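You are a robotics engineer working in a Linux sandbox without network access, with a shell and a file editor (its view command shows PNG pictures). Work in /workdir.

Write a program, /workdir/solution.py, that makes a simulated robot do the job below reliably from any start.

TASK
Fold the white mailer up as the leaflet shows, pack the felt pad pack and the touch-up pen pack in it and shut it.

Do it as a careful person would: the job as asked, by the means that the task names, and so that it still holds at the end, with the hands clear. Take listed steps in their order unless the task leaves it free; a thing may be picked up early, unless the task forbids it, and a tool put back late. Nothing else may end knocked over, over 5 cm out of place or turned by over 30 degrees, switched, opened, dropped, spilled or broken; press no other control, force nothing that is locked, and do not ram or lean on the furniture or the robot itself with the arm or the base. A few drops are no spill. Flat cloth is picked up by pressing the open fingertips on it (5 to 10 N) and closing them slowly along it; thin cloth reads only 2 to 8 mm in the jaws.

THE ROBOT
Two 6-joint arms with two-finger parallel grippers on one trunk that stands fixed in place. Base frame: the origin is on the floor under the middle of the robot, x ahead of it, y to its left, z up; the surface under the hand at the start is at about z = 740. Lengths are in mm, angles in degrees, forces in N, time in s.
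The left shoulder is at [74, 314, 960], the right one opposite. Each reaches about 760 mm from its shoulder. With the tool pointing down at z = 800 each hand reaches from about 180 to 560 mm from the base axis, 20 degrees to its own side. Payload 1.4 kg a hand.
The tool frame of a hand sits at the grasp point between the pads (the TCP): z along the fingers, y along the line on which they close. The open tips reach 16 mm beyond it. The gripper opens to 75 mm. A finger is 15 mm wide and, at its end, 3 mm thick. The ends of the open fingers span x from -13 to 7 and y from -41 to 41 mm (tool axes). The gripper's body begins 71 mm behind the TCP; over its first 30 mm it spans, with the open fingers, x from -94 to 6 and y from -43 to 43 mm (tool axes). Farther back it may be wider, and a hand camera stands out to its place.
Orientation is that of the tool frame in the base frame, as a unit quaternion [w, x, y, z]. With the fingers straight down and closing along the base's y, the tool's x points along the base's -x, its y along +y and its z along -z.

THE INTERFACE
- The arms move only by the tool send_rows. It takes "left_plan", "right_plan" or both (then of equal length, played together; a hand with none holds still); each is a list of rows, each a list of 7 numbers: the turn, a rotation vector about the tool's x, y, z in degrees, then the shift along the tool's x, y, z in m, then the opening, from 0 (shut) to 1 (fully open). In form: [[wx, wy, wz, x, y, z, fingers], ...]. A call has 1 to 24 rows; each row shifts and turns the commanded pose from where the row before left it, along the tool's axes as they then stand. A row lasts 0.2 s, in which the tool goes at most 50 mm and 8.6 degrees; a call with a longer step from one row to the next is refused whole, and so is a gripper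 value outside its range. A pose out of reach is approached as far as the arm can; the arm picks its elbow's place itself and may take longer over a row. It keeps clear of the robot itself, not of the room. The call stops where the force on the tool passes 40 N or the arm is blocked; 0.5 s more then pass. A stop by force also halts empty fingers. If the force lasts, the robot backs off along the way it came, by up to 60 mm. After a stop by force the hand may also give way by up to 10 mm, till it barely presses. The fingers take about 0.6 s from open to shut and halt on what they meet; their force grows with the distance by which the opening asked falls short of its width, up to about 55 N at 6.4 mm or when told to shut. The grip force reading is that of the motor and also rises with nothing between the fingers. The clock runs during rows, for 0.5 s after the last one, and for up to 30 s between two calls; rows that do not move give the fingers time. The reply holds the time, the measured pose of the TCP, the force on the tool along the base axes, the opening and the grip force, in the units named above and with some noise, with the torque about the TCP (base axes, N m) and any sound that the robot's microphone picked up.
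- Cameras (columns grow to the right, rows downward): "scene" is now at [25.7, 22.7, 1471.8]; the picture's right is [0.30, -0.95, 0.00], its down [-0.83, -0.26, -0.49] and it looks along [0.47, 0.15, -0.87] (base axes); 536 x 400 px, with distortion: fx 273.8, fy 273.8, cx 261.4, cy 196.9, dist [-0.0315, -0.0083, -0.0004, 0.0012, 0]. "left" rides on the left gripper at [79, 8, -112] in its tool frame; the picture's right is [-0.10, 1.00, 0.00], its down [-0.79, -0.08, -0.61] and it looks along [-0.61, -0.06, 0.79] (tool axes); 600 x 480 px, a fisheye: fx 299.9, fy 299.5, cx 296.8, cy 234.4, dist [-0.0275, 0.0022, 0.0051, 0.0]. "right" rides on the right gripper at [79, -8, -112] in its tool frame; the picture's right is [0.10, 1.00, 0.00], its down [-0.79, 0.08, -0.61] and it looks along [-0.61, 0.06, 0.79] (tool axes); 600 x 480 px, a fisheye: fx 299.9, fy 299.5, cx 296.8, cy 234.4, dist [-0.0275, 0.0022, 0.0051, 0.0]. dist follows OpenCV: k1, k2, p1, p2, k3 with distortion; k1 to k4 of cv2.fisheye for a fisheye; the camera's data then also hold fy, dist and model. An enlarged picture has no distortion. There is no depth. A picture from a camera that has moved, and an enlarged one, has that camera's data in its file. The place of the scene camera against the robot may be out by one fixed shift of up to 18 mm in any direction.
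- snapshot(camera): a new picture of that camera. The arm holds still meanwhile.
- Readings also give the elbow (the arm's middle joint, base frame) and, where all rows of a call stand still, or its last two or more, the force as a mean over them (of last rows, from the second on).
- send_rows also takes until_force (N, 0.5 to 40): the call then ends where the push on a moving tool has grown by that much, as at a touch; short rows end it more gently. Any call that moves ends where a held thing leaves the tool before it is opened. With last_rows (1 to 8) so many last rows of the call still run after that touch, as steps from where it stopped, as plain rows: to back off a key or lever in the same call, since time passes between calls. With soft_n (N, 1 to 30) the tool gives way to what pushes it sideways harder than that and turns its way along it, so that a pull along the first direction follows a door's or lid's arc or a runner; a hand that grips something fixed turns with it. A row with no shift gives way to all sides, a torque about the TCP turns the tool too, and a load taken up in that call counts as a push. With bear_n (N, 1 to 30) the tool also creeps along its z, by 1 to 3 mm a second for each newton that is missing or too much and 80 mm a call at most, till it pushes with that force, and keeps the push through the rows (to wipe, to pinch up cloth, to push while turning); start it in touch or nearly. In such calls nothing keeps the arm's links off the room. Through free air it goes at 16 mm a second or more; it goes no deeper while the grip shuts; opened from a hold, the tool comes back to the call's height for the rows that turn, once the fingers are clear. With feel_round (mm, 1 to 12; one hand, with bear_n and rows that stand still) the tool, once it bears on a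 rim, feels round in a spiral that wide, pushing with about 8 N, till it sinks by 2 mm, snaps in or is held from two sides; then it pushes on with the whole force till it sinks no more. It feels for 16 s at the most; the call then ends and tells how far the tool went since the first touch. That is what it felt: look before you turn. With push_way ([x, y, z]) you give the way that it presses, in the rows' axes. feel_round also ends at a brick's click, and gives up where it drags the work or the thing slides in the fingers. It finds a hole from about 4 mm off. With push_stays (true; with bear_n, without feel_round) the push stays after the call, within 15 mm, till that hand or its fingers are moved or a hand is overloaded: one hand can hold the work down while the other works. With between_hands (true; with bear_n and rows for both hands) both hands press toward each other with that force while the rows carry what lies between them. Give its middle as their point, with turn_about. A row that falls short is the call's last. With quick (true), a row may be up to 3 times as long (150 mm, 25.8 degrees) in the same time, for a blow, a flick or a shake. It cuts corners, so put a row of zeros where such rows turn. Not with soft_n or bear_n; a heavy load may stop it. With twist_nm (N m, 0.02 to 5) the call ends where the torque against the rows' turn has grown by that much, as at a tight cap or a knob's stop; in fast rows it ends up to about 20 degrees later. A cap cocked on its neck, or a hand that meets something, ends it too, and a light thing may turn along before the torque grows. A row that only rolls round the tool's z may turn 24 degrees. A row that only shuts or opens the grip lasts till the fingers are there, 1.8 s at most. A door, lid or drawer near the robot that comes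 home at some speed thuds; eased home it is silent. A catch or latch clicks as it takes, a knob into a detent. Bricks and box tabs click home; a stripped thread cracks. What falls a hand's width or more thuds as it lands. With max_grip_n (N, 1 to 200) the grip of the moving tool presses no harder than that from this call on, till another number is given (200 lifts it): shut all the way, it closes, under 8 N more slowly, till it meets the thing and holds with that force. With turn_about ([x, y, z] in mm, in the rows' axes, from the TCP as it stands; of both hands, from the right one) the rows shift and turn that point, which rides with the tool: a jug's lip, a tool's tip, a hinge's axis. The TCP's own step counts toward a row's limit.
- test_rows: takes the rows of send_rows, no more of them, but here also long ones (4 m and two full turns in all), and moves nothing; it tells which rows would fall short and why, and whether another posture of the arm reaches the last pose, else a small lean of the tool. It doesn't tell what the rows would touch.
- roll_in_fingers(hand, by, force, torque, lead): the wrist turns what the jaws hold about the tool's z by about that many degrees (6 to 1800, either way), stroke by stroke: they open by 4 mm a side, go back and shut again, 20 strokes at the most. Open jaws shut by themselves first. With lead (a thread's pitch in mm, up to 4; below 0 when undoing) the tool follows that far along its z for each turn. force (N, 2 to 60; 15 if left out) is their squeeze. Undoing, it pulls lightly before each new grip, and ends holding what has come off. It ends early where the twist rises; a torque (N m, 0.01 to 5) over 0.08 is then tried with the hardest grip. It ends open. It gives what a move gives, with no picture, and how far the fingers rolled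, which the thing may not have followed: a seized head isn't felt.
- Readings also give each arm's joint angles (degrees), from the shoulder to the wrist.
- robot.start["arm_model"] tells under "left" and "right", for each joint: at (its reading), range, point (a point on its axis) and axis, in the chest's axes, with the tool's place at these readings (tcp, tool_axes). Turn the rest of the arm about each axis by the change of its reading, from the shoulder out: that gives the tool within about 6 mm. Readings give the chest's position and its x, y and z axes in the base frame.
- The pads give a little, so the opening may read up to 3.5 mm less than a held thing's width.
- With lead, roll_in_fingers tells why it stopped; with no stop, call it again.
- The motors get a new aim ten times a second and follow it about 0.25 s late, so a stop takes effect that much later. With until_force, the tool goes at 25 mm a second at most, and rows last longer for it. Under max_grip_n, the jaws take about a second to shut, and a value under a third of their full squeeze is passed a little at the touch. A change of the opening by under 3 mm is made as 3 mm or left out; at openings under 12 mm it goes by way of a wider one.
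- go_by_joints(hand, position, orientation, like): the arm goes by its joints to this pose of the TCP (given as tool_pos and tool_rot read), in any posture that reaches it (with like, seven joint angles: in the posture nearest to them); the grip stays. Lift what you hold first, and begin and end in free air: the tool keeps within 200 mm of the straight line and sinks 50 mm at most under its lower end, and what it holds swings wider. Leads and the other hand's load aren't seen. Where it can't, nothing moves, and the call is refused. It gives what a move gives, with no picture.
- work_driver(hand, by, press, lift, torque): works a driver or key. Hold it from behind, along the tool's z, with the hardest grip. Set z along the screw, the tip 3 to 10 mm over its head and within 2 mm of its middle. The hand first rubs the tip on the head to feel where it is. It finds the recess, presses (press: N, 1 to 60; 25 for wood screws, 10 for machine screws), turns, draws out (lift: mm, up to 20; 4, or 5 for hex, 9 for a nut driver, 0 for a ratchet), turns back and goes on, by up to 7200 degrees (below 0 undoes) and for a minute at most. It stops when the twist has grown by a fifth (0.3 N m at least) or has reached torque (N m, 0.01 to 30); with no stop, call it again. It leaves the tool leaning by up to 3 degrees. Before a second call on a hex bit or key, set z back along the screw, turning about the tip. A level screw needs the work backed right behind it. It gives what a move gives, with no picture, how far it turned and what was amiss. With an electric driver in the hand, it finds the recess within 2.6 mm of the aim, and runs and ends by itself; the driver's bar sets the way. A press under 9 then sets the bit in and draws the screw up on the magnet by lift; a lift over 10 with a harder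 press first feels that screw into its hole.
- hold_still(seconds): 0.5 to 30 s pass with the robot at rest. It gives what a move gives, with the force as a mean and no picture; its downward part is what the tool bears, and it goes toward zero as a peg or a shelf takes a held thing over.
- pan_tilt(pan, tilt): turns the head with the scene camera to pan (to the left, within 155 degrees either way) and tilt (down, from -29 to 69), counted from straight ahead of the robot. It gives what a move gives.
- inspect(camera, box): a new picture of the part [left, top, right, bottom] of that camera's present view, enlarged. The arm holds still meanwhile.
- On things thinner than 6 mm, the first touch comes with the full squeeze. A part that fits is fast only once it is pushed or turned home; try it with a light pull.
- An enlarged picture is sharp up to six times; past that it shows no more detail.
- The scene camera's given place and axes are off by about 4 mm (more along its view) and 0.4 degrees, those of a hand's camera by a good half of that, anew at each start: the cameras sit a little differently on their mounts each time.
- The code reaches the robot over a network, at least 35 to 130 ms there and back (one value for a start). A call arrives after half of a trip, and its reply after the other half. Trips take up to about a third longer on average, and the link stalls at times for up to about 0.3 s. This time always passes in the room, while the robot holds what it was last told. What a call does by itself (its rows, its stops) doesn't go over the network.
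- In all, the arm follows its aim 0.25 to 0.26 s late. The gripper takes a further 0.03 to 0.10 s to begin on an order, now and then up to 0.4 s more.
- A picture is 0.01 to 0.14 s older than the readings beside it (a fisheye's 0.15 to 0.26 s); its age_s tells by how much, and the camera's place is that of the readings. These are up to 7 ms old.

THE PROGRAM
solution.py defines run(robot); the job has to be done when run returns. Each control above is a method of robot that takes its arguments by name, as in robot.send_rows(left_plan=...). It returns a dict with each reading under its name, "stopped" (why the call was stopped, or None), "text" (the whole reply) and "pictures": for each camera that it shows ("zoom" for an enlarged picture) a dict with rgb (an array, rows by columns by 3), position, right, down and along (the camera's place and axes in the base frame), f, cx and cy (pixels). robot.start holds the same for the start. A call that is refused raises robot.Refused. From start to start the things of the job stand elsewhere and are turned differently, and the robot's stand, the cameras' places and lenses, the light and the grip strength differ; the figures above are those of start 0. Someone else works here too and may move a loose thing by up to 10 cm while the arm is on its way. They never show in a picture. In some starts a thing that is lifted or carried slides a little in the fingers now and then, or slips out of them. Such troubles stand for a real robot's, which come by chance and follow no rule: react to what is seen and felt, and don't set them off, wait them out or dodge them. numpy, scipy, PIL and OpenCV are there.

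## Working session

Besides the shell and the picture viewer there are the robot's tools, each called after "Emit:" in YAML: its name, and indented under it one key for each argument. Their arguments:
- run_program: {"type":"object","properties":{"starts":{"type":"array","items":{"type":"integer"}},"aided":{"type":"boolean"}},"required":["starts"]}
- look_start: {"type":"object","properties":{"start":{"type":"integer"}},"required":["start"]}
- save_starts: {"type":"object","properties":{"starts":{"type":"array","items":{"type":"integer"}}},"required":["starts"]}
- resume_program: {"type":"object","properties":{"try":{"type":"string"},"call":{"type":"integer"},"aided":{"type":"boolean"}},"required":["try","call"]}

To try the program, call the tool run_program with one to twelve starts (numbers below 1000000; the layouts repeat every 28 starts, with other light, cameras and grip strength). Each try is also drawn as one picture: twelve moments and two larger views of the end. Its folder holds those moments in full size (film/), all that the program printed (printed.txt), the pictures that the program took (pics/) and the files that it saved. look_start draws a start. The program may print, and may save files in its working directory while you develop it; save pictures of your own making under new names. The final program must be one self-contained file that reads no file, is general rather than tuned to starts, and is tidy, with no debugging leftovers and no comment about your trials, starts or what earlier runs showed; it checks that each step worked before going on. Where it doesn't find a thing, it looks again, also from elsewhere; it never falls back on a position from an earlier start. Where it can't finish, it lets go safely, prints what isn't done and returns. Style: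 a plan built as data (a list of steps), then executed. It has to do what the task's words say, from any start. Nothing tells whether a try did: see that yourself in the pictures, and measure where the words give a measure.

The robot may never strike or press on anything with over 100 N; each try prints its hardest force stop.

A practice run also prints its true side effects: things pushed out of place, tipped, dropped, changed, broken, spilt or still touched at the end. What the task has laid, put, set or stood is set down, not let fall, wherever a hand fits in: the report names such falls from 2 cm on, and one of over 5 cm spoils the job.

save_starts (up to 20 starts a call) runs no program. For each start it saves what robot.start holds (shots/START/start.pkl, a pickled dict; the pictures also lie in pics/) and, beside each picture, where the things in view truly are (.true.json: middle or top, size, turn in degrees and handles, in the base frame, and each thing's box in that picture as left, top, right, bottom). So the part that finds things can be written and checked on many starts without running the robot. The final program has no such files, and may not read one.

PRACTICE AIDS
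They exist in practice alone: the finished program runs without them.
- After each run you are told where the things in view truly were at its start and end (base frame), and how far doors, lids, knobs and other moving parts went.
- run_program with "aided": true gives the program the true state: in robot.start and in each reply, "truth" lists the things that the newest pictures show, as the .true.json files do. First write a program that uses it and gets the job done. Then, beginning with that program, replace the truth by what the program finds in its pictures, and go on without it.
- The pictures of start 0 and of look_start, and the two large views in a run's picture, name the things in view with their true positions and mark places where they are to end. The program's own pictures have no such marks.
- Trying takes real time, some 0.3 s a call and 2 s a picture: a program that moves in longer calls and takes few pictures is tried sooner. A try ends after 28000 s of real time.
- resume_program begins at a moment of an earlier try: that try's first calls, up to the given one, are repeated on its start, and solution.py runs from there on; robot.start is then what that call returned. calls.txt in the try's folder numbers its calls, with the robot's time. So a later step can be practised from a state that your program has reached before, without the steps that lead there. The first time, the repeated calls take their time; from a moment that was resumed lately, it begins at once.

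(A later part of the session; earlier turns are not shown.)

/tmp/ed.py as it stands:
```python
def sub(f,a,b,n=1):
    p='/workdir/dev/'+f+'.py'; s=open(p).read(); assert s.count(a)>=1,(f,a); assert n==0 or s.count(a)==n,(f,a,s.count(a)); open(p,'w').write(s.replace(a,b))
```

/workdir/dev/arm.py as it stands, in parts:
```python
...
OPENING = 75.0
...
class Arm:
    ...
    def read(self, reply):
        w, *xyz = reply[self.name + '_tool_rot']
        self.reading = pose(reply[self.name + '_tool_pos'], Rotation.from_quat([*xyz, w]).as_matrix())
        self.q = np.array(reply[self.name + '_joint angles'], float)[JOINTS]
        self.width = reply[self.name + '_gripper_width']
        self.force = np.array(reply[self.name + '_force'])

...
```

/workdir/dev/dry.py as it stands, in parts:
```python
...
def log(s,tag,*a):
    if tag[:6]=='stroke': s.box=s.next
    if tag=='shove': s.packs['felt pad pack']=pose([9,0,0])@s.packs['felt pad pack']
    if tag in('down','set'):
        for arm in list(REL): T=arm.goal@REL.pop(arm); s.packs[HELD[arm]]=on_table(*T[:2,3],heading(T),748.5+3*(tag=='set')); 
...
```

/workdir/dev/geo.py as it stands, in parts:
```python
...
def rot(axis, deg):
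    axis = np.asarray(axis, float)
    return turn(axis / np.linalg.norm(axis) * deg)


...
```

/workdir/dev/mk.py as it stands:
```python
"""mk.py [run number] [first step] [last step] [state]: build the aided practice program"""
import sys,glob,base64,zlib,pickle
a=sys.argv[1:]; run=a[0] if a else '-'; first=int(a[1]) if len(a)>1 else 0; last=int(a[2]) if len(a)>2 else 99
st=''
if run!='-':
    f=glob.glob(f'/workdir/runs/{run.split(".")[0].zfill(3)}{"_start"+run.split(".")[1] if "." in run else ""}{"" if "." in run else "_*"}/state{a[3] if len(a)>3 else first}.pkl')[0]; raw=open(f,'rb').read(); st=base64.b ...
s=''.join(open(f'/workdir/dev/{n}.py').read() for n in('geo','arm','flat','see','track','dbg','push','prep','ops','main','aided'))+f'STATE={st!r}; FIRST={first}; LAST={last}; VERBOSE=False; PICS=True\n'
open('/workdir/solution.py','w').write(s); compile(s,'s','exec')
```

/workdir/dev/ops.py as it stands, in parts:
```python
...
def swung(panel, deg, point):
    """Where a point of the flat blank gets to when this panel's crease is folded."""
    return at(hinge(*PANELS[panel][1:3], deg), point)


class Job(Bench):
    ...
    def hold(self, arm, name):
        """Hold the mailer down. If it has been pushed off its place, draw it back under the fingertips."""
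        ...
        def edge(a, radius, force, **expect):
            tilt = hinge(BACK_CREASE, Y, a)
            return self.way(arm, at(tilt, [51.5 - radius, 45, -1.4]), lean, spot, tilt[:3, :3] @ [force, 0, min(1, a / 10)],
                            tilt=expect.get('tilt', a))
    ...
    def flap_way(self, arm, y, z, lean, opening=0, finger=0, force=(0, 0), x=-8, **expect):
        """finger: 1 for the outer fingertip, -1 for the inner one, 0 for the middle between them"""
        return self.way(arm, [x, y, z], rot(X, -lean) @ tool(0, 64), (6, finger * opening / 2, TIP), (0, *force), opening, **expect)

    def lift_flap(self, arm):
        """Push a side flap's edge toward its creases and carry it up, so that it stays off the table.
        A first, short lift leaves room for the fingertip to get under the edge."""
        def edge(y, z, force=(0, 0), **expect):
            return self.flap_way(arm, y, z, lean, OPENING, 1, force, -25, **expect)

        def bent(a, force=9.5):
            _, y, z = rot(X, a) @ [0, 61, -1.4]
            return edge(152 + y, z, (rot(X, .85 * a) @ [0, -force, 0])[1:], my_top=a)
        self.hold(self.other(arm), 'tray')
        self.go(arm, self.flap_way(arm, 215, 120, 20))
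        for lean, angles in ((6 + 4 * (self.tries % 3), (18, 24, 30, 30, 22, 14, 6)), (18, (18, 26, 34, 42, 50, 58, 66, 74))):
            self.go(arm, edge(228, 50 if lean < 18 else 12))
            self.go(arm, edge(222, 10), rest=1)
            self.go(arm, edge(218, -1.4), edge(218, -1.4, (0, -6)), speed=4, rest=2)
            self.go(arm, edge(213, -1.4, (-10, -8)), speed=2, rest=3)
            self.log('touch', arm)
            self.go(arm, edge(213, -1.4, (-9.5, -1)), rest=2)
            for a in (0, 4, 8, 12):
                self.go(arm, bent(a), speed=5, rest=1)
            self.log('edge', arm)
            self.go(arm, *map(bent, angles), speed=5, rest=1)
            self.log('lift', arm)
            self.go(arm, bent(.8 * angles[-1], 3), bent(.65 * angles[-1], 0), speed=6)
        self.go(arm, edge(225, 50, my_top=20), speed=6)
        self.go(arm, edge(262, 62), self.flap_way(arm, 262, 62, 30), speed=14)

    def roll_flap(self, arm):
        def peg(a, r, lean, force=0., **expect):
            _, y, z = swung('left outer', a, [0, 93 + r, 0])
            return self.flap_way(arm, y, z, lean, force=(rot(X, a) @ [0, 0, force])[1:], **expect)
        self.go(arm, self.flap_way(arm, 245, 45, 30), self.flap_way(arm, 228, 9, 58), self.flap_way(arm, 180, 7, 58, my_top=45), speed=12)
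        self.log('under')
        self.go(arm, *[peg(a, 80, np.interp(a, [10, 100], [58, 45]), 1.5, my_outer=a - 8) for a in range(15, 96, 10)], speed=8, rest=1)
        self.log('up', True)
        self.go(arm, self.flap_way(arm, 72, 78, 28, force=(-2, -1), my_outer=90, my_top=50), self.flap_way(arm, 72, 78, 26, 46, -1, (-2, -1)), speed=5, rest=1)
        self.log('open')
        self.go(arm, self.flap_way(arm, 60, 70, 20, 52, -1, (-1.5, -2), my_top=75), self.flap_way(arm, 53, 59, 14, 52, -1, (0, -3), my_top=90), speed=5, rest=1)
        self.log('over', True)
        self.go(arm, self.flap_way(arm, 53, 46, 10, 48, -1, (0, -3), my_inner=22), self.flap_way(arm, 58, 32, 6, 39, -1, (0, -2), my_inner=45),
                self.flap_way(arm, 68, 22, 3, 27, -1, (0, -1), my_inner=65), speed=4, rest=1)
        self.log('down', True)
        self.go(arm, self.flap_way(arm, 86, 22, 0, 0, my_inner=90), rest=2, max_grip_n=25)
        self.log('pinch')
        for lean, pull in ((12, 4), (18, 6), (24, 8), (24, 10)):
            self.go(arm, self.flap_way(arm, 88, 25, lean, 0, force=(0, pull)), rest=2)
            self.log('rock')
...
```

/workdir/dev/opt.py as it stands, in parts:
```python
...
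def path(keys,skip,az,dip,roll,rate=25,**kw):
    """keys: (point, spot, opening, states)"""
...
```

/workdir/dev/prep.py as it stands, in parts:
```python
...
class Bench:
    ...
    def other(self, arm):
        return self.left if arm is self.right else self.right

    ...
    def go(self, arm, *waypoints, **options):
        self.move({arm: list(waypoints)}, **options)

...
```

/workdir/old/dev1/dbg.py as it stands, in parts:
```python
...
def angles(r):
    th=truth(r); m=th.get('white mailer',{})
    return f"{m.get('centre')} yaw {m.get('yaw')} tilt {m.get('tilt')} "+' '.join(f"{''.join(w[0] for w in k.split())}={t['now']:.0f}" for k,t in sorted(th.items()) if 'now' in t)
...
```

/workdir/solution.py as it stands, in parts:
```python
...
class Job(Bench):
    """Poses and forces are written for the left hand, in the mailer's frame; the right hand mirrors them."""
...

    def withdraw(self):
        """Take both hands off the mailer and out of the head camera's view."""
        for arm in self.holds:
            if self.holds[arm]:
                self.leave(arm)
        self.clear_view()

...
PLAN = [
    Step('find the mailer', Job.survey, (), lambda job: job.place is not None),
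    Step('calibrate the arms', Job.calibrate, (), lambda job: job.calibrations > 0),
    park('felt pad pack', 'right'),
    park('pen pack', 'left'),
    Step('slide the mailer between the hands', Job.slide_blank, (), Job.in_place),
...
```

```bash
cd /workdir; python - <<'E'
import sys; sys.path.insert(0,'/tmp')
from ed import sub
sub('ops',"""            self.go(arm, edge(213, -1.4, (-10, -8)), speed=2, rest=3)
""","""            self.go(arm, edge(213, -1.4, (-10, -6)), speed=2, rest=3)
            self.go(arm, edge(213, -1.4, (-10, -16)), rest=2)
""")
sub('ops',"""            self.go(arm, *map(bent, angles), speed=5, rest=1)
            self.log('lift', arm)
            self.go(arm, bent(.8 * angles[-1], 3), bent(.65 * angles[-1], 0), speed=6)
        self.go(arm, edge(225, 50, my_top=20), speed=6)
""","""            self.go(arm, *map(bent, angles), speed=5, rest=1)
            self.log('lift', arm)
        self.go(arm, edge(158, 52, (-6, -1), my_top=80), speed=5, rest=3)
        self.log('lifted', arm)
        self.go(arm, bent(60, 0), bent(48, 0), edge(225, 50, my_top=20), speed=6)
""")
sub('ops',"(18, 24, 30, 30, 22, 14, 6)), (18, (18, 26, 34, 42, 50, 58, 66, 74))","(18, 24, 30, 30, 30, 22, 14, 6)), (18, range(18, 67, 8))")
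sub('ops',"""            self.go(arm, edge(228, 50 if lean < 18 else 12))
            self.go(arm, edge(222, 10), rest=1)
""","""            self.go(arm, edge(228, 12), edge(222, 10), rest=1)
""")
sub('ops',"""        self.go(arm, self.flap_way(arm, 215, 120, 20))
        for lean""","""        self.go(arm, self.flap_way(arm, 215, 120, 20), self.flap_way(arm, 228, 50, 8, OPENING, 1, x=-25))
        for lean""")
E
python dev/mk.py 93.13 18 19; ls runs/088_start7 runs/086_start3 | head -40
```

```text
093_start13 call 265
runs/086_start3:
calls.txt
data.pkl
film
film.png
log.txt
pics
printed.txt
solution.py
state19.pkl
state20.pkl
state21.pkl
state22.pkl
state23.pkl
state24.pkl
state25.pkl
state26.pkl
state27.pkl

runs/088_start7:
calls.txt
data.pkl
film
film.png
log.txt
pics
printed.txt
solution.py
state0.pkl
state1.pkl
state10.pkl
state11.pkl
state12.pkl
state13.pkl
state14.pkl
state15.pkl
state16.pkl
state17.pkl
state2.pkl
state3.pkl
```

Emit:
resume_program:
  try: "093_start13"
  call: 265
  aided: true

```text
start 13: the program ran to its end; ended at 740 s after 28 calls; force stops 0; side effects: ck box is still touched; picture: runs/101_start13/film.png
truly, at the start (base frame, mm): white mailer middle [454.0, 77.0, 741.0], turned -79.0 degrees; felt pad pack middle [354.0, -207.0, 748.0], turned 121.0 degrees; white mailer inside top [458.0, 77.0, 743.0], turned -79.0 degrees; touch-up pen pack middle [402.0, 353.0, 748.0], turned -169.0 degrees; white mailer right front ear middle [397.0, -49.0, 741.0], turned to -0.0 degrees (shut 90.0, open 0.0); white mailer front wall middle [375.0, 62.0, 741.0], turned to 0.0 degrees (shut 90.0, open 0.0); white mailer left front ear middle [355.0, 172.0, 741.0], turned to -0.0 degrees (shut 90.0, open 0.0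); white mailer left inner wall middle [419.0, 260.0, 741.0], turned to -0.0 degrees (shut 90.0, open 0.0); white mailer left wall top middle [424.0, 229.0, 741.0], turned to -0.0 degrees (shut 90.0, open 0.0); white mailer right outer wall middle [477.0, -44.0, 741.0], turned to -0.0 degrees (shut 90.0, open 0.0); white mailer left outer wall middle [431.0, 197.0, 741.0], turned to -0.0 degrees (shut 90.0, open 0.0); white mailer right wall top middle [483.0, -75.0, 741.0], turned to -0.0 degrees (shut 90.0, open 0.0); white mailer right inner wall middle [489.0, -106.0, 741.0], turned to -0.0 degrees (shut 90.0, open 0.0); white mailer left back ear middle [510.0, 202.0, 741.0], turned to 0.0 degrees (shut 90.0, open 0.0); white mailer right back ear middle [553.0, -19.0, 741.0], turned to 0.0 degrees (shut 90.0, open 0.0); white mailer back wall middle [533.0, 92.0, 741.0], turned to -0.0 degrees (shut 90.0, open 0.0)
truly, at the end (base frame, mm): white mailer middle [431.0, 120.0, 741.0], turned -90.0 degrees; felt pad pack middle [400.0, -278.0, 748.0], turned 121.0 degrees; white mailer inside top [435.0, 120.0, 743.0], turned -90.0 degrees; touch-up pen pack middle [404.0, 497.0, 748.0], turned -167.0 degrees; white mailer front wall middle [377.0, 120.0, 770.0], turned to 86.1 degrees (shut 90.0, open 0.0); white mailer left front ear middle [399.0, 210.0, 771.0], turned to 90.3 degrees (shut 90.0, open 0.0); white mailer left back ear middle [460.0, 210.0, 770.0], turned to 90.9 degrees (shut 90.0, open 0.0); white mailer back wall middle [483.0, 120.0, 771.0], turned to 87.8 degrees (shut 90.0, open 0.0); white mailer left outer wall middle [430.0, 243.0, 742.0], turned to 0.8 degrees (shut 90.0, open 0.0); white mailer right inner wall middle [431.0, -61.0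, 770.0], turned to 1.2 degrees (shut 90.0, open 0.0); white mailer lid middle [485.0, 120.0, 849.0], turned to 0.9 degrees (shut 90.0, open 0.0); white mailer right front ear middle [400.0, 33.0, 771.0], turned to 96.5 degrees (shut 90.0, open 0.0); white mailer left wall top middle [430.0, 275.0, 742.0], turned to -0.0 degrees (shut 90.0, open 0.0); white mailer right back ear middle [461.0, 33.0, 770.0], turned to 96.5 degrees (shut 90.0, open 0.0); white mailer left lid wing middle [485.0, 223.0, 850.0], turned to 0.0 degrees (shut 90.0, open 0.0); white mailer right wall top middle [431.0, -33.0, 755.0], turned to 14.6 degrees (shut 90.0, open 0.0)
truly, parts that move: white mailer right front ear turns from 90 (shut) to 0 (open) degrees: -0 at the start, -0 to 96.6 on the way, 96.5 at the end; white mailer front wall turns from 90 (shut) to 0 (open) degrees: 0 at the start, 0 to 86.1 on the way, 86.1 at the end; white mailer left front ear turns from 90 (shut) to 0 (open) degrees: -0 at the start, -0 to 90.3 on the way, 90.3 at the end; white mailer left inner wall turns from 90 (shut) to 0 (open) degrees: -0 at the start, -0 to -0 on the way, 0 at the end; white mailer left wall top turns from 90 (shut) to 0 (open) degrees: -0 at the start, -0 to -0 on the way, -0 at the end; white mailer right outer wall turns from 90 (shut) to 0 (open) degrees: -0 at the start, -0 to 31.7 on the way, 12.3 at the end; white mailer left outer wall turns from 90 (shut) to 0 (open) degrees: -0 at the start, -0 to 0.8 on the way, 0.8 at the end; white mailer right wall top turns from 90 (shut) to 0 (open) degrees: -0 at the start, -0.3 to 31.9 on the way, 14.6 at the end
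end call 293 looks off: 0 back=88 front=86 rfe=96 rbe=96 lbe=91 rt=15 lfe=90
```

```bash
cd /workdir; grep -E '==|touch|edge|lift|look' runs/101_start13/log.txt; tail -1 runs/101_start13/printed.txt
```

```text
== lift the right flap try 0 (18) call 265
  268 look [438.1 107.5] 0.2 q0.90 front=87 back=88 ro=2
  273 touch tip [ -32.2 -209.1   -3.3] F[ 1. -3. 12.]:  | r[ -27 -172    4]w75
  278 edge tip [ -30.4 -206.6   11.7] F[-0. -7. -1.]: ri=3 ro=3 rt=4 | r[ -25 -170   19]w75
  279 lift tip [ -30.4 -207.1    6.3] F[-3. -7.  1.]: ri=4 | r[ -25 -170   13]w75
  283 touch tip [ -32.1 -209.    -2.9] F[ 1. -3. 12.]:  | r[ -27 -174   11]w75
  288 edge tip [ -30.1 -206.1   12.3] F[-2. -6. -1.]:  | r[ -25 -171   27]w75
  289 lift tip [ -34.3 -184.5   50.5] F[-1. -4. -0.]: rfe=96 ri=14 ro=15 rt=20 | r[ -29 -149   63]w75
  290 lifted tip [ -25.3 -149.1   56.3] F[-0. -2.  1.]: ri=9 ro=32 rt=32 | r[ -20 -115   71]w75
  293 look [438.6 107.9] 0.4 q0.90 front=86 back=87 lid=2 rt=18 ri=-6 ro=14
end call 293 looks off: 0 back=88 front=86 rfe=96 rbe=96 lbe=91 rt=15 lfe=90
```

```bash
cd /workdir; cp dev/ops.py old/ops_twostage.py; python - <<'E'
s=open('/workdir/dev/ops.py').read()
a=s.index('    def lift_flap(self, arm):'); b=s.index('    def roll_flap(self, arm):')
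s=s[:a]+'''    def lift_flap(self, arm):
        """Push a side flap's edge toward its creases and carry it up, so that it stays off the table."""
        def edge(y, z, force=(0, 0), **expect):
            return self.flap_way(arm, y, z, (18, 10, 26)[self.tries % 3], OPENING, 1, force, -25, **expect)

        def bent(a, force=9.5):
            _, y, z = rot(X, a) @ [0, 61, -1.4]
            return edge(152 + y, z, (rot(X, .85 * a) @ [0, -force, 0])[1:], my_top=a)
        self.hold(self.other(arm), 'tray')
        self.go(arm, self.flap_way(arm, 215, 120, 20), edge(228, 50))
        self.go(arm, edge(222, 10), rest=1)
        self.go(arm, edge(218, -1.4), edge(218, -1.4, (0, -6)), speed=4, rest=2)
        self.go(arm, edge(213, -1.4, (-10, -6)), speed=2, rest=3)
        self.go(arm, edge(213, -1.4, (-10, -16)), rest=2)
        self.log('touch', arm)
        self.go(arm, edge(213, -1.4, (-9.5, -1)), rest=2)
        for a in (0, 4, 8, 12):
            self.go(arm, bent(a), speed=5, rest=1)
        self.log('edge', arm)
        self.go(arm, *map(bent, (18, 24, 30)), speed=5, rest=6)
        self.go(arm, *map(bent, range(36, 67, 6)), edge(158, 52, (-6, -1), my_top=80), speed=5, rest=3)
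        self.log('lifted', arm)
        self.go(arm, bent(60, 0), bent(48, 0), edge(225, 50, my_top=20), speed=6)
        self.go(arm, edge(262, 62), self.flap_way(arm, 262, 62, 30), speed=14)

'''+s[b:]
open('/workdir/dev/ops.py','w').write(s)
E
python dev/mk.py 93.13 18 19
```

```text
093_start13 call 265
```

Emit:
resume_program:
  try: "093_start13"
  call: 265
  aided: true

```text
start 13: the program ran to its end; ended at 725 s after 18 calls; force stops 0; side effects: ck box is still touched; picture: runs/102_start13/film.png
truly, at the start (base frame, mm): white mailer middle [454.0, 77.0, 741.0], turned -79.0 degrees; felt pad pack middle [354.0, -207.0, 748.0], turned 121.0 degrees; white mailer inside top [458.0, 77.0, 743.0], turned -79.0 degrees; touch-up pen pack middle [402.0, 353.0, 748.0], turned -169.0 degrees; white mailer right front ear middle [397.0, -49.0, 741.0], turned to -0.0 degrees (shut 90.0, open 0.0); white mailer front wall middle [375.0, 62.0, 741.0], turned to 0.0 degrees (shut 90.0, open 0.0); white mailer left front ear middle [355.0, 172.0, 741.0], turned to -0.0 degrees (shut 90.0, open 0.0); white mailer left inner wall middle [419.0, 260.0, 741.0], turned to -0.0 degrees (shut 90.0, open 0.0); white mailer left wall top middle [424.0, 229.0, 741.0], turned to -0.0 degrees (shut 90.0, open 0.0); white mailer right outer wall middle [477.0, -44.0, 741.0], turned to -0.0 degrees (shut 90.0, open 0.0); white mailer left outer wall middle [431.0, 197.0, 741.0], turned to -0.0 degrees (shut 90.0, open 0.0); white mailer right wall top middle [483.0, -75.0, 741.0], turned to -0.0 degrees (shut 90.0, open 0.0); white mailer right inner wall middle [489.0, -106.0, 741.0], turned to -0.0 degrees (shut 90.0, open 0.0); white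 mailer left back ear middle [510.0, 202.0, 741.0], turned to 0.0 degrees (shut 90.0, open 0.0); white mailer right back ear middle [553.0, -19.0, 741.0], turned to 0.0 degrees (shut 90.0, open 0.0); white mailer back wall middle [533.0, 92.0, 741.0], turned to -0.0 degrees (shut 90.0, open 0.0)
truly, at the end (base frame, mm): white mailer middle [431.0, 120.0, 741.0], turned -90.0 degrees; felt pad pack middle [400.0, -278.0, 748.0], turned 121.0 degrees; white mailer inside top [435.0, 120.0, 743.0], turned -90.0 degrees; touch-up pen pack middle [404.0, 497.0, 748.0], turned -167.0 degrees; white mailer front wall middle [377.0, 120.0, 770.0], turned to 86.1 degrees (shut 90.0, open 0.0); white mailer left front ear middle [399.0, 210.0, 771.0], turned to 90.3 degrees (shut 90.0, open 0.0); white mailer left back ear middle [460.0, 210.0, 770.0], turned to 90.9 degrees (shut 90.0, open 0.0); white mailer back wall middle [483.0, 120.0, 771.0], turned to 87.8 degrees (shut 90.0, open 0.0); white mailer left outer wall middle [430.0, 242.0, 742.0], turned to 0.8 degrees (shut 90.0, open 0.0); white mailer right inner wall middle [431.0, -57.0, 765.0], turned to 23.3 degrees (shut 90.0, open 0.0); white mailer lid middle [485.0, 120.0, 849.0], turned to 0.9 degrees (shut 90.0, open 0.0); white mailer right front ear middle [400.0, 32.0, 771.0], turned to 96.6 degrees (shut 90.0, open 0.0); white mailer left wall top middle [430.0, 275.0, 742.0], turned to -0.0 degrees (shut 90.0, open 0.0); white mailer right back ear middle [461.0, 33.0, 770.0], turned to 96.5 degrees (shut 90.0, open 0.0); white mailer left lid wing middle [485.0, 223.0, 850.0], turned to 0.0 degrees (shut 90.0, open 0.0); white mailer right wall top middle [431.0, -35.0, 743.0], turned to 23.3 degrees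 (shut 90.0, open 0.0)
truly, parts that move: white mailer right front ear turns from 90 (shut) to 0 (open) degrees: -0 at the start, -0 to 96.6 on the way, 96.6 at the end; white mailer front wall turns from 90 (shut) to 0 (open) degrees: 0 at the start, 0 to 86.1 on the way, 86.1 at the end; white mailer left front ear turns from 90 (shut) to 0 (open) degrees: -0 at the start, -0 to 90.3 on the way, 90.3 at the end; white mailer left inner wall turns from 90 (shut) to 0 (open) degrees: -0 at the start, -0 to -0 on the way, 0 at the end; white mailer left wall top turns from 90 (shut) to 0 (open) degrees: -0 at the start, -0 to -0 on the way, -0 at the end; white mailer right outer wall turns from 90 (shut) to 0 (open) degrees: -0 at the start, -0 to 5.3 on the way, -0 at the end; white mailer left outer wall turns from 90 (shut) to 0 (open) degrees: -0 at the start, -0 to 0.8 on the way, 0.8 at the end; white mailer right wall top turns from 90 (shut) to 0 (open) degrees: -0 at the start, -0.3 to 49.7 on the way, 23.3 at the end
end call 283 looks off: 0 back=88 front=86 rfe=97 rbe=96 lbe=91 rt=23 ri=23 lfe=90
```

```bash
cd /workdir; grep -E '==|touch|edge|lift|look' runs/102_start13/log.txt; ls runs/088_start7/*.pkl | tr '\n' ' ' | sed 's#runs/088_start7/##g'; grep -E 'lift the|touch|lift ' runs/088_start7/log.txt | head -20;  python dev/mk.py 83.3 20 21
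```

```text
== lift the right flap try 0 (18) call 265
  268 look [438.4 107.6] 0.2 q0.91 front=87 back=88 ro=2
  273 touch tip [ -35.2 -210.1   -3. ] F[ 0. -3. 13.]:  | r[ -30 -175   11]w75
  278 edge tip [ -33.  -207.    11.9] F[-2. -5. -0.]: ri=4 ro=2 rt=4 | r[ -27 -172   26]w75
  280 lifted tip [ -28.6 -142.9   59.4] F[-1. -2.  3.]: ri=51 rt=50 | r[ -24 -109   76]w75
  283 look [438.3 107.8] 0.1 q0.91 front=87 back=87 rt=10 ri=33 ro=5
data.pkl state0.pkl state1.pkl state10.pkl state11.pkl state12.pkl state13.pkl state14.pkl state15.pkl state16.pkl state17.pkl state2.pkl state3.pkl state4.pkl state5.pkl state6.pkl state7.pkl state8.pkl state9.pkl == lift the right flap try 0 (17) call 389
  396 touch tips [-17.6 -88.8  48.7] [ -12.  -158.2   21.9] F[ 1. -0. -0.]:  | r[ -10 -124   38]w75
  403 lift tips [-28.4 -74.   98.1] [ -23.6 -145.2   76.5] F[-1. -1.  0.]:  | r[ -21 -110   90]w75
== lift the right flap try 1 (17) call 405
  409 touch tips [-20.5 -98.   57.4] [ -14.7 -163.7   22.1] F[-0.  0. -1.]:  | r[ -12 -132   42]w75
  416 lift tips [-30.3 -81.  106.8] [ -25.5 -149.3   76.7] F[-0. -1.  0.]:  | r[ -23 -116   94]w75
== lift the right flap try 2 (17) call 418
  422 touch tips [ -23.5 -107.2   64.8] [ -17.4 -168.3   21.7] F[ 0.  0. -0.]:  | r[ -15 -139   46]w75
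  429 lift tips [-32.6 -88.7 112.7] [ -27.9 -152.9   74.2] F[-1.  0. -0.]:  | r[ -25 -122   96]w75
== lift the right flap try 3 (17) call 431
  435 touch tips [-18.2 -89.7  49.1] [ -12.6 -159.2   21.4] F[ 1.  0. -0.]:  | r[ -10 -125   38]w75
  442 lift tips [-29.5 -74.5  99.3] [ -24.8 -146.1   77.5] F[-1. -1.  0.]:  | r[ -22 -111   91]w75
== lift the right flap try 4 (17) call 444
  448 touch tips [-20.5 -98.2  57.9] [ -14.6 -163.7   22.6] F[-1. -0. -1.]:  | r[ -12 -132   43]w75
  455 lift tips [-31.5 -82.4 106.8] [ -26.4 -150.4   76.6] F[-0. -1.  1.]:  | r[ -24 -117   94]w75
== lift the right flap try 5 (17) call 457
  461 touch tips [ -24.8 -106.8   66.6] [ -18.2 -167.2   23.4] F[ 1.  0. -1.]:  | r[ -16 -138   47]w75
  468 lift tips [-32.8 -89.  113.1] [ -28.  -152.8   74.7] F[ 0.  0. -1.]:  | r[ -25 -122   96]w75
083_start3 call 650
```

```bash
cd /workdir; python - <<'E'
import sys; sys.path.insert(0,'/tmp')
from ed import sub
sub('ops',"edge(158, 52, (-6, -1), my_top=80)","edge(165, 54, (-5, -2), my_top=76)")
E
python dev/mk.py 102.13 19 22
```

```text
102_start13 call 283
```

Emit:
resume_program:
  try: "102_start13"
  call: 283
  aided: true

```text
start 13: the program ran to its end; ended at 983 s after 120 calls; force stops 0; side effects: ck box is still touched; picture: runs/103_start13/film.png
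truly, at the start (base frame, mm): white mailer middle [454.0, 77.0, 741.0], turned -79.0 degrees; felt pad pack middle [354.0, -207.0, 748.0], turned 121.0 degrees; white mailer inside top [458.0, 77.0, 743.0], turned -79.0 degrees; touch-up pen pack middle [402.0, 353.0, 748.0], turned -169.0 degrees; white mailer right front ear middle [397.0, -49.0, 741.0], turned to -0.0 degrees (shut 90.0, open 0.0); white mailer front wall middle [375.0, 62.0, 741.0], turned to 0.0 degrees (shut 90.0, open 0.0); white mailer left front ear middle [355.0, 172.0, 741.0], turned to -0.0 degrees (shut 90.0, open 0.0); white mailer left inner wall middle [419.0, 260.0, 741.0], turned to -0.0 degrees (shut 90.0, open 0.0); white mailer left wall top middle [424.0, 229.0, 741.0], turned to -0.0 degrees (shut 90.0, open 0.0); white mailer right outer wall middle [477.0, -44.0, 741.0], turned to -0.0 degrees (shut 90.0, open 0.0); white mailer left outer wall middle [431.0, 197.0, 741.0], turned to -0.0 degrees (shut 90.0, open 0.0); white mailer right wall top middle [483.0, -75.0, 741.0], turned to -0.0 degrees (shut 90.0, open 0.0); white mailer right inner wall middle [489.0, -106.0, 741.0], turned to -0.0 degrees (shut 90.0, open 0.0); white mailer left back ear middle [510.0, 202.0, 741.0], turned to 0.0 degrees (shut 90.0, open 0.0); white mailer right back ear middle [553.0, -19.0, 741.0], turned to 0.0 degrees (shut 90.0, open 0.0); white mailer back wall middle [533.0, 92.0, 741.0], turned to -0.0 degrees (shut 90.0, open 0.0)
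truly, at the end (base frame, mm): white mailer middle [427.0, 116.0, 741.0], turned -85.0 degrees; felt pad pack middle [400.0, -278.0, 748.0], turned 121.0 degrees; white mailer inside top [431.0, 117.0, 743.0], turned -85.0 degrees; touch-up pen pack middle [404.0, 497.0, 748.0], turned -167.0 degrees; white mailer front wall middle [374.0, 111.0, 770.0], turned to 86.2 degrees (shut 90.0, open 0.0); white mailer left front ear middle [388.0, 203.0, 771.0], turned to 90.3 degrees (shut 90.0, open 0.0); white mailer left back ear middle [449.0, 208.0, 771.0], turned to 90.8 degrees (shut 90.0, open 0.0); white mailer back wall middle [480.0, 121.0, 771.0], turned to 86.2 degrees (shut 90.0, open 0.0); white mailer left outer wall middle [415.0, 238.0, 742.0], turned to 0.6 degrees (shut 90.0, open 0.0); white mailer lid middle [485.0, 122.0, 849.0], turned to 0.8 degrees (shut 90.0, open 0.0); white mailer left wall top middle [412.0, 270.0, 742.0], turned to -0.0 degrees (shut 90.0, open 0.0); white mailer right back ear middle [466.0, 32.0, 770.0], turned to 96.6 degrees (shut 90.0, open 0.0); white mailer right front ear middle [405.0, 23.0, 771.0], turned to 88.5 degrees (shut 90.0, open 0.0); white mailer left lid wing middle [475.0, 224.0, 850.0], turned to 0.0 degrees (shut 90.0, open 0.0); white mailer right inner wall middle [441.0, -28.0, 794.0], turned to 37.0 degrees (shut 90.0, open 0.0); white mailer left inner wall middle [409.0, 302.0, 742.0], turned to -0.0 degrees (shut 90.0, open 0.0)
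truly, parts that move: white mailer right front ear turns from 90 (shut) to 0 (open) degrees: -0 at the start, -0 to 96.6 on the way, 88.5 at the end; white mailer front wall turns from 90 (shut) to 0 (open) degrees: 0 at the start, 0 to 92.7 on the way, 86.2 at the end; white mailer left front ear turns from 90 (shut) to 0 (open) degrees: -0 at the start, -0 to 90.3 on the way, 90.3 at the end; white mailer left inner wall turns from 90 (shut) to 0 (open) degrees: -0 at the start, -0 to -0 on the way, -0 at the end; white mailer left wall top turns from 90 (shut) to 0 (open) degrees: -0 at the start, -0 to -0 on the way, -0 at the end; white mailer right outer wall turns from 90 (shut) to 0 (open) degrees: -0 at the start, -0 to 46 on the way, 18.4 at the end; white mailer left outer wall turns from 90 (shut) to 0 (open) degrees: -0 at the start, -0 to 0.8 on the way, 0.6 at the end; white mailer right wall top turns from 90 (shut) to 0 (open) degrees: -0 at the start, -0.3 to 90.6 on the way, 47.4 at the end
again 19
again 19
again 19
again 19
again 19
NOT DONE 19 roll the right flap over
end call 403 looks off: 3 back=86 front=86 rfe=88 rbe=97 ro=18 lbe=91 rt=48 ri=37 lfe=90
```

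```bash
cd /workdir; cat runs/103_start13/log.txt | cut -c1-150; python dev/mk.py - 0
```

```text
== roll the right flap over try 0 (19) call 283
  284 under: back=88 front=86 lbe=91 lfe=90 rbe=96 rfe=97 ri=23 rt=23 @431,120,741 y0 t0 | r[  -3 -185   11]w0
  286 up: ri=46 ro=46 rt=50 | r[ -2 -87  86]w0
  287 open: rfe=96 ri=54 ro=15 rt=65 | r[ -2 -89  76]w46
  289 over: ri=60 ro=5 rt=74 | r[ -6 -82  56]w50
  291 down: ri=71 ro=4 rt=91 | r[ -4 -79  27]w27
  292 pinch: rfe=91 ri=37 ro=12 rt=50 | r[ -4 -87  29]w2
  293 rock: rfe=92 rt=47 y1 | r[ -2 -87  31]w6
  294 pull: front=84 rfe=90 | r[ -4 -89  32]w2
  295 push: front=89 rfe=89 | r[ -5 -90  24]w2
  296 push:  | r[ -8 -92  21]w2
  297 push: front=93 rfe=88 @430,120,741 | r[ -6 -93  17]w3
  303 look [436.9 108. ] 1.0 q0.89 front=87 back=87 rw=-2 ro=20 rt=15 ri=61 OFF [-1.2  0.2 -0.2] ro=12
== roll the right flap over try 1 (19) call 303
  304 under: front=86 | r[  -4 -184   11]w0
  306 up: ro=18 rt=48 @429,120,741 | r[ -3 -85  87]w0
  307 open:  | r[ -4 -91  74]w46
  309 over:  | r[ -8 -84  54]w52
  311 down:  | r[ -5 -83  26]w29
  312 pinch: back=87 rfe=91 | r[ -2 -87  28]w2
  313 rock: front=85 rt=47 y2 | r[ -1 -87  30]w6
  314 pull: front=82 rfe=90 | r[ -3 -89  32]w2
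  315 push: front=91 rfe=88 | r[ -3 -91  22]w2
  316 push: front=93 rbe=97 | r[ -3 -91  19]w2
  317 push:  | r[ -5 -93  17]w2
  323 look [437.  107.3] 1.7 q0.90 front=87 back=87 ro=24 rt=35 ri=45 OFF [-0.7 -0.1 -0.3] ro=18
== roll the right flap over try 2 (19) call 323
  324 under: front=86 | r[  -4 -183   12]w0
  326 up: rt=48 | r[ -4 -85  87]w0
  327 open:  | r[ -5 -90  73]w46
  329 over:  | r[ -8 -84  53]w52
  331 down:  | r[ -3 -83  26]w27
  332 pinch: rfe=91 | r[ -2 -86  28]w2
  333 rock: front=85 rfe=90 rt=47 @429,119,741 y3 | r[  0 -88  30]w5
  334 pull: front=82 | r[ -3 -89  32]w2
  335 push: front=89 rfe=88 | r[ -3 -91  23]w2
  336 push: front=93 rfe=87 ro=17 | r[ -2 -92  18]w2
  337 push:  | r[ -4 -93  16]w2
  343 look [436.3 106.6] 2.8 q0.91 front=87 back=86 ro=22 rt=34 ri=45 OFF [-0.8  0.3 -0.2] ro=17
== roll the right flap over try 3 (19) call 343
  344 under: front=86 rfe=88 | r[  -5 -182   11]w0
  346 up: ro=18 rt=48 @428,119,741 | r[ -4 -85  88]w0
  347 open:  | r[ -6 -89  73]w46
  349 over:  | r[ -8 -83  54]w50
  351 down:  | r[ -4 -82  26]w27
  352 pinch: rfe=91 | r[ -2 -86  28]w2
  353 rock: front=85 rfe=90 rt=47 @428,118,741 y4 | r[  0 -88  30]w6
  354 pull: front=81 | r[ -3 -90  32]w2
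  355 push: front=92 rfe=87 | r[ -1 -91  21]w2
  356 push: front=93 | r[ -3 -92  18]w2
  357 push:  | r[ -4 -93  16]w2
  363 look [435.9 105.7] 3.6 q0.91 front=87 back=86 ro=23 rt=34 ri=46
== roll the right flap over try 4 (19) call 363
  364 under: front=86 rfe=88 | r[  -4 -183   12]w0
  366 up: rt=48 | r[ -4 -85  87]w0
  367 open:  | r[ -7 -90  73]w46
  369 over:  | r[ -8 -83  54]w53
  371 down:  | r[ -5 -83  25]w27
  372 pinch: rfe=90 | r[ -3 -87  27]w2
  373 rock: back=86 front=85 rt=47 @427,116,741 y5 | r[ -1 -88  29]w6
  374 pull: front=82 rfe=89 | r[ -4 -89  31]w2
  375 push: front=90 rfe=87 | r[ -3 -91  21]w2
  376 push: front=93 ro=17 | r[ -3 -92  18]w2
  377 push:  | r[ -5 -94  15]w2
  383 look [434.8 104.4] 5.1 q0.91 front=87 back=86 ro=22 rt=33 ri=47
== roll the right flap over try 5 (19) call 383
  384 under: front=86 | r[  -3 -183   13]w0
  386 up: ro=18 rt=48 | r[ -4 -85  87]w0
  387 open:  | r[ -6 -90  74]w46
  389 over:  | r[ -8 -83  55]w52
  391 down:  | r[ -4 -83  27]w27
  392 pinch: rfe=90 | r[ -3 -87  29]w2
  393 rock: front=85 rfe=92 | r[ -1 -87  31]w5
  394 pull: front=83 rfe=90 | r[ -3 -89  32]w2
  395 push: front=91 rfe=88 | r[ -3 -90  22]w2
  396 push: front=93 rfe=87 | r[ -3 -91  20]w2
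  397 push: rt=47 | r[ -5 -94  17]w2
  403 look [434.4 104.5] 5.3 q0.91 front=87 back=86 ro=26 rt=17 ri=61
```

```bash
cd /workdir; python - <<'E'
import sys; sys.path.insert(0,'/tmp')
from ed import sub
s=open('/workdir/dev/ops.py').read()
a=s.index('    def roll_flap(self, arm):'); b=s.index("        self.log('over', True)")
s=s[:a]+'''    def roll_flap(self, arm):
        """Push the outer wall up and keep it there with the outer finger, while the inner one curls the flap down inside.
        Then pinch both walls, rock the inner one upright and press its tab into the slot."""
        def peg(a):
            _, y, z = swung('left outer', a, [0, np.interp(a, [15, 50], [173, 143]), 0])
            return self.flap_way(arm, y, z, 58, force=(rot(X, a) @ [0, 0, 2])[1:], my_outer=min(a, 90))
        self.hold(self.other(arm), 'tray')
        self.go(arm, self.flap_way(arm, 245, 45, 30), self.flap_way(arm, 228, 9, 58), self.flap_way(arm, 180, 7, 58, my_top=45), speed=12)
        self.log('under')
        self.go(arm, *map(peg, range(15, 88, 8)), speed=8, rest=2)
        self.log('up', True)
        self.go(arm, self.flap_way(arm, 101, 49, 58, 14, 1, (-2, 0)), self.flap_way(arm, 97, 48, 56, 26, 1, (-2, 0)),
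                self.flap_way(arm, 97, 48, 48, 48, 1, (-2, 0), my_top=50), speed=4, rest=1)
        self.log('open', True)
        self.go(arm, self.flap_way(arm, 55, 72, 28, 51, -1, (-1.5, -2), my_top=75), self.flap_way(arm, 53, 59, 14, 52, -1, (0, -3), my_top=90), speed=5, rest=1)
'''+s[b:]
open('/workdir/dev/ops.py','w').write(s)
E
cd dev; for p in "445 98 0" "385 15 0" "445 20 0" "387 95 0"; do OMP_NUM_THREADS=1 python dry.py 18 22 $p 2>&1 | cut -c1-170 | tail -8; echo; done
```

```text
   o330 rows 1831-1832: Lcarriage-/tuck:2@1831 
22 pack_in ('felt pad pack', 'right') row 1843
   o351 rows 1844-1849: Rcarriage+/front:0@1844 Rbody/lid:4@1844 
   o351 rows 1850-1858: Rbody/lid:3@1850 
   o358 rows 1933-1955: Rcarriage-/lid:6@1954 
   o360 rows 1956-1963: Rcarriage-/lid:3@1962 Rm5/tuck:4@1962 Rcarriage+/front:4@1962 Rcarriage-/right wing:5@1962 
   o362 rows 1964-1967: Rcarriage-/lid:1@1964 Rcarriage+/front:2@1964 Rcarriage-/right wing:3@1964 Rm5/tuck:4@1964 Rtip-/back:4@1964 
   o365 rows 1968-1977: Rcarriage-/lid:2@1968 Rcarriage+/front:3@1968 Rtip-/back:3@1975 Rm5/tuck:6@1968 

   o330 rows 1827-1828: Lcarriage-/tuck:2@1827 
22 pack_in ('felt pad pack', 'right') row 1839
   o351 rows 1840-1845: Rcarriage+/front:0@1840 Rbody/lid:4@1840 
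   o351 rows 1846-1854: Rbody/lid:3@1846 
   o358 rows 1925-1947: Rcarriage-/lid:6@1946 
   o360 rows 1948-1955: Rm5/tuck:2@1954 Rcarriage-/lid:3@1954 Rcarriage+/front:4@1954 Rcarriage-/right wing:5@1954 
   o362 rows 1956-1959: Rcarriage-/lid:1@1956 Rcarriage+/front:2@1956 Rm5/tuck:2@1956 Rcarriage-/right wing:3@1956 Rtip-/back:4@1956 
   o365 rows 1960-1969: Rcarriage-/lid:2@1960 Rcarriage+/front:3@1960 Rtip-/back:3@1967 Rm5/tuck:5@1960 

   o330 rows 1827-1828: Lcarriage-/tuck:2@1827 
22 pack_in ('felt pad pack', 'right') row 1839
   o351 rows 1840-1845: Rcarriage+/front:0@1840 Rbody/lid:4@1840 Rm5/tuck:4@1840 
   o351 rows 1846-1854: Rbody/lid:3@1846 
   o358 rows 1925-1947: Rcarriage-/lid:6@1946 
   o360 rows 1948-1955: Rm5/tuck:-0@1954 Rcarriage-/lid:3@1954 Rcarriage+/front:4@1954 Rcarriage-/right wing:5@1954 
   o362 rows 1956-1959: Rm5/tuck:-0@1956 Rcarriage-/lid:1@1956 Rcarriage+/front:2@1956 Rcarriage-/right wing:3@1956 Rtip-/back:4@1956 
   o365 rows 1960-1969: Rcarriage-/lid:2@1960 Rm5/tuck:2@1960 Rcarriage+/front:3@1960 Rtip-/back:3@1967 

   o330 rows 1833-1834: Lcarriage-/tuck:2@1833 
22 pack_in ('felt pad pack', 'right') row 1845
   o351 rows 1846-1851: Rcarriage+/front:0@1846 Rbody/lid:4@1846 
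   o351 rows 1852-1860: Rbody/lid:3@1852 
   o358 rows 1938-1960: Rcarriage-/lid:6@1959 
   o360 rows 1961-1968: Rcarriage-/lid:3@1967 Rcarriage+/front:4@1967 Rcarriage-/right wing:5@1967 
   o362 rows 1969-1972: Rcarriage-/lid:1@1969 Rcarriage+/front:2@1969 Rcarriage-/right wing:3@1969 Rtip-/back:4@1969 
   o365 rows 1973-1982: Rcarriage-/lid:2@1973 Rcarriage+/front:3@1973 Rtip-/back:3@1980 
```

```bash
cd /workdir/dev; for p in "445 98 0" "385 15 0" ; do OMP_NUM_THREADS=1 python dry.py 19 21 $p 2>&1 | cut -c1-150 | grep -v -E 'tip[-+]/(left|right) (inner|outer|top)' | head -24; echo; done; grep -n "def roll_flap" ops.py
```

```text
19 roll_flap ('right',) row 1457
   o307 rows 1499-1506: Rfinger+/tuck:1@1505 Rcarriage+/lid:3@1505 Rfinger+/right wing:5@1505 
   o309 rows 1507-1516: Rfinger-/right outer:-1@1515 Rfinger-/right top:-1@1515 Rfinger+/tuck:1@1507 Rfinger+/lid:1@1508 Rfinger-/right wing:1@1513 
   o329 rows 1553-1562: Rfinger-/right outer:-2@1553 Rfinger-/right top:-2@1553 Rfinger-/right wing:1@1555 Rfinger+/tuck:1@1559 Rfinger+/lid:1@1553 
   o330 rows 1563-1564: Rfinger+/tuck:1@1563 
   o330 rows 1565-1566: Rcarriage+/tuck:2@1565 
20 lift_flap ('left',) row 1577
   o276 rows 1578-1583: Lm5/tuck:-3@1578 Lcarriage-/front:0@1578 Lbody/lid:4@1578 
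   o276 rows 1584-1592: Lm5/tuck:0@1584 Lbody/lid:4@1584 
   o276 rows 1600-1612: Rbody/lid:3@1612 Rbody/tuck:3@1612 
   o276 rows 1613-1622: Rcarriage+/front:0@1616 Rbody/lid:3@1614 Rbody/tuck:5@1613 
21 roll_flap ('left',) row 1723
   o309 rows 1773-1782: Lfinger+/left top:-1@1781 Lfinger+/left outer:-1@1781 Lfinger-/lid:1@1781 Lfinger-/tuck:1@1773 Lfinger+/left wing:1@1780 
   o329 rows 1819-1828: Lfinger+/left top:-2@1819 Lfinger+/left outer:-2@1819 Lfinger-/tuck:1@1826 Lfinger-/lid:1@1819 Lfinger+/left wing:1@1820 
   o330 rows 1829-1830: Lfinger-/tuck:1@1829 
   o330 rows 1831-1832: Lcarriage-/tuck:2@1831 

19 roll_flap ('right',) row 1453
   o307 rows 1495-1502: Rfinger+/tuck:1@1501 Rcarriage+/lid:3@1501 Rfinger+/right wing:5@1501 
   o309 rows 1503-1512: Lm5/Rm5:-4@1511 Rfinger-/right outer:-1@1511 Rfinger-/right top:-1@1511 Rfinger+/tuck:1@1503 Rfinger+/lid:1@1504 
   o329 rows 1549-1558: Lm5/Rm5:-8@1549 Rfinger-/right outer:-2@1549 Rfinger-/right top:-2@1549 Rfinger-/right wing:1@1551 Rfinger+/tuck:1@1555 
   o330 rows 1559-1560: Rfinger+/tuck:1@1559 
   o330 rows 1561-1562: Rcarriage+/tuck:2@1561 
20 lift_flap ('left',) row 1573
   o276 rows 1574-1579: Lcarriage-/front:0@1574 Lbody/lid:4@1574 Lm5/tuck:5@1574 
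   o276 rows 1580-1588: Lbody/lid:4@1580 
   o276 rows 1596-1608: Rbody/lid:3@1608 Rbody/tuck:3@1608 
   o276 rows 1609-1618: Rcarriage+/front:0@1612 Rbody/lid:3@1610 Rbody/tuck:5@1609 
21 roll_flap ('left',) row 1719
   o309 rows 1769-1778: Lm5/Rm5:-1@1777 Lfinger+/left outer:-1@1777 Lfinger+/left top:-1@1777 Lfinger-/lid:1@1777 Lfinger-/tuck:1@1769 
   o329 rows 1815-1824: Lm5/Rm5:-5@1815 Lfinger+/left outer:-2@1815 Lfinger+/left top:-2@1815 Lfinger-/tuck:1@1822 Lfinger-/lid:1@1815 
   o330 rows 1825-1826: Lfinger-/tuck:1@1825 
   o330 rows 1827-1828: Lcarriage-/tuck:2@1827 

293:    def roll_flap(self, arm):
```

```bash
cd /workdir; python dev/mk.py 102.13 19 22; python - <<'E'
s=open('/workdir/old/ops_twostage.py').read()
a=s.index('    def roll_flap(self, arm):'); b=s.index('    def withdraw(self):')
import textwrap
old=textwrap.dedent(s[a:b]).replace('def roll_flap','def old_roll')
open('/workdir/solution.py','a').write('\n'+old+'''
PLAN[19]=PLAN[19]._replace(action=lambda job,arm:(old_roll if job.tries==0 else Job.roll_flap)(job,arm))
''')
E
```

```text
102_start13 call 283
```

Emit:
resume_program:
  try: "102_start13"
  call: 283
  aided: true

```text
start 13: the program ran to its end; ended at 1000 s after 128 calls; force stops 0; side effects: ck box is still touched; picture: runs/104_start13/film.png
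truly, at the start (base frame, mm): white mailer middle [454.0, 77.0, 741.0], turned -79.0 degrees; felt pad pack middle [354.0, -207.0, 748.0], turned 121.0 degrees; white mailer inside top [458.0, 77.0, 743.0], turned -79.0 degrees; touch-up pen pack middle [402.0, 353.0, 748.0], turned -169.0 degrees; white mailer right front ear middle [397.0, -49.0, 741.0], turned to -0.0 degrees (shut 90.0, open 0.0); white mailer front wall middle [375.0, 62.0, 741.0], turned to 0.0 degrees (shut 90.0, open 0.0); white mailer left front ear middle [355.0, 172.0, 741.0], turned to -0.0 degrees (shut 90.0, open 0.0); white mailer left inner wall middle [419.0, 260.0, 741.0], turned to -0.0 degrees (shut 90.0, open 0.0); white mailer left wall top middle [424.0, 229.0, 741.0], turned to -0.0 degrees (shut 90.0, open 0.0); white mailer right outer wall middle [477.0, -44.0, 741.0], turned to -0.0 degrees (shut 90.0, open 0.0); white mailer left outer wall middle [431.0, 197.0, 741.0], turned to -0.0 degrees (shut 90.0, open 0.0); white mailer right wall top middle [483.0, -75.0, 741.0], turned to -0.0 degrees (shut 90.0, open 0.0); white mailer right inner wall middle [489.0, -106.0, 741.0], turned to -0.0 degrees (shut 90.0, open 0.0); white mailer left back ear middle [510.0, 202.0, 741.0], turned to 0.0 degrees (shut 90.0, open 0.0); white mailer right back ear middle [553.0, -19.0, 741.0], turned to 0.0 degrees (shut 90.0, open 0.0); white mailer back wall middle [533.0, 92.0, 741.0], turned to -0.0 degrees (shut 90.0, open 0.0)
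truly, at the end (base frame, mm): white mailer middle [428.0, 125.0, 741.0], turned -84.0 degrees; felt pad pack middle [400.0, -278.0, 748.0], turned 121.0 degrees; white mailer inside top [432.0, 125.0, 743.0], turned -84.0 degrees; touch-up pen pack middle [404.0, 497.0, 748.0], turned -167.0 degrees; white mailer front wall middle [375.0, 120.0, 770.0], turned to 86.2 degrees (shut 90.0, open 0.0); white mailer left front ear middle [388.0, 211.0, 771.0], turned to 90.3 degrees (shut 90.0, open 0.0); white mailer left back ear middle [450.0, 217.0, 771.0], turned to 90.8 degrees (shut 90.0, open 0.0); white mailer back wall middle [482.0, 131.0, 771.0], turned to 85.5 degrees (shut 90.0, open 0.0); white mailer left outer wall middle [416.0, 247.0, 742.0], turned to 0.4 degrees (shut 90.0, open 0.0); white mailer lid middle [487.0, 131.0, 849.0], turned to 0.7 degrees (shut 90.0, open 0.0); white mailer left wall top middle [412.0, 279.0, 742.0], turned to -0.0 degrees (shut 90.0, open 0.0); white mailer right front ear middle [407.0, 31.0, 771.0], turned to 87.6 degrees (shut 90.0, open 0.0); white mailer right back ear middle [468.0, 41.0, 771.0], turned to 96.6 degrees (shut 90.0, open 0.0); white mailer left lid wing middle [477.0, 234.0, 849.0], turned to 0.0 degrees (shut 90.0, open 0.0); white mailer left inner wall middle [409.0, 310.0, 742.0], turned to -0.0 degrees (shut 90.0, open 0.0); white mailer right inner wall middle [445.0, -38.0, 777.0], turned to 23.4 degrees (shut 90.0, open 0.0)
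truly, parts that move: white mailer right front ear turns from 90 (shut) to 0 (open) degrees: -0 at the start, -0 to 96.6 on the way, 87.6 at the end; white mailer front wall turns from 90 (shut) to 0 (open) degrees: 0 at the start, 0 to 92.7 on the way, 86.2 at the end; white mailer left front ear turns from 90 (shut) to 0 (open) degrees: -0 at the start, -0 to 90.3 on the way, 90.3 at the end; white mailer left inner wall turns from 90 (shut) to 0 (open) degrees: -0 at the start, -0 to -0 on the way, -0 at the end; white mailer left wall top turns from 90 (shut) to 0 (open) degrees: -0 at the start, -0 to -0 on the way, -0 at the end; white mailer right outer wall turns from 90 (shut) to 0 (open) degrees: -0 at the start, -0 to 3.6 on the way, 3.5 at the end; white mailer left outer wall turns from 90 (shut) to 0 (open) degrees: -0 at the start, -0 to 0.8 on the way, 0.4 at the end; white mailer right wall top turns from 90 (shut) to 0 (open) degrees: -0 at the start, -0 to 45.5 on the way, 45.5 at the end
again 19
again 19
again 19
again 19
again 19
NOT DONE 19 roll the right flap over
end call 411 looks off: 1 back=86 front=86 rfe=88 rbe=97 ro=4 lbe=91 rt=46 ri=23 lfe=90
```

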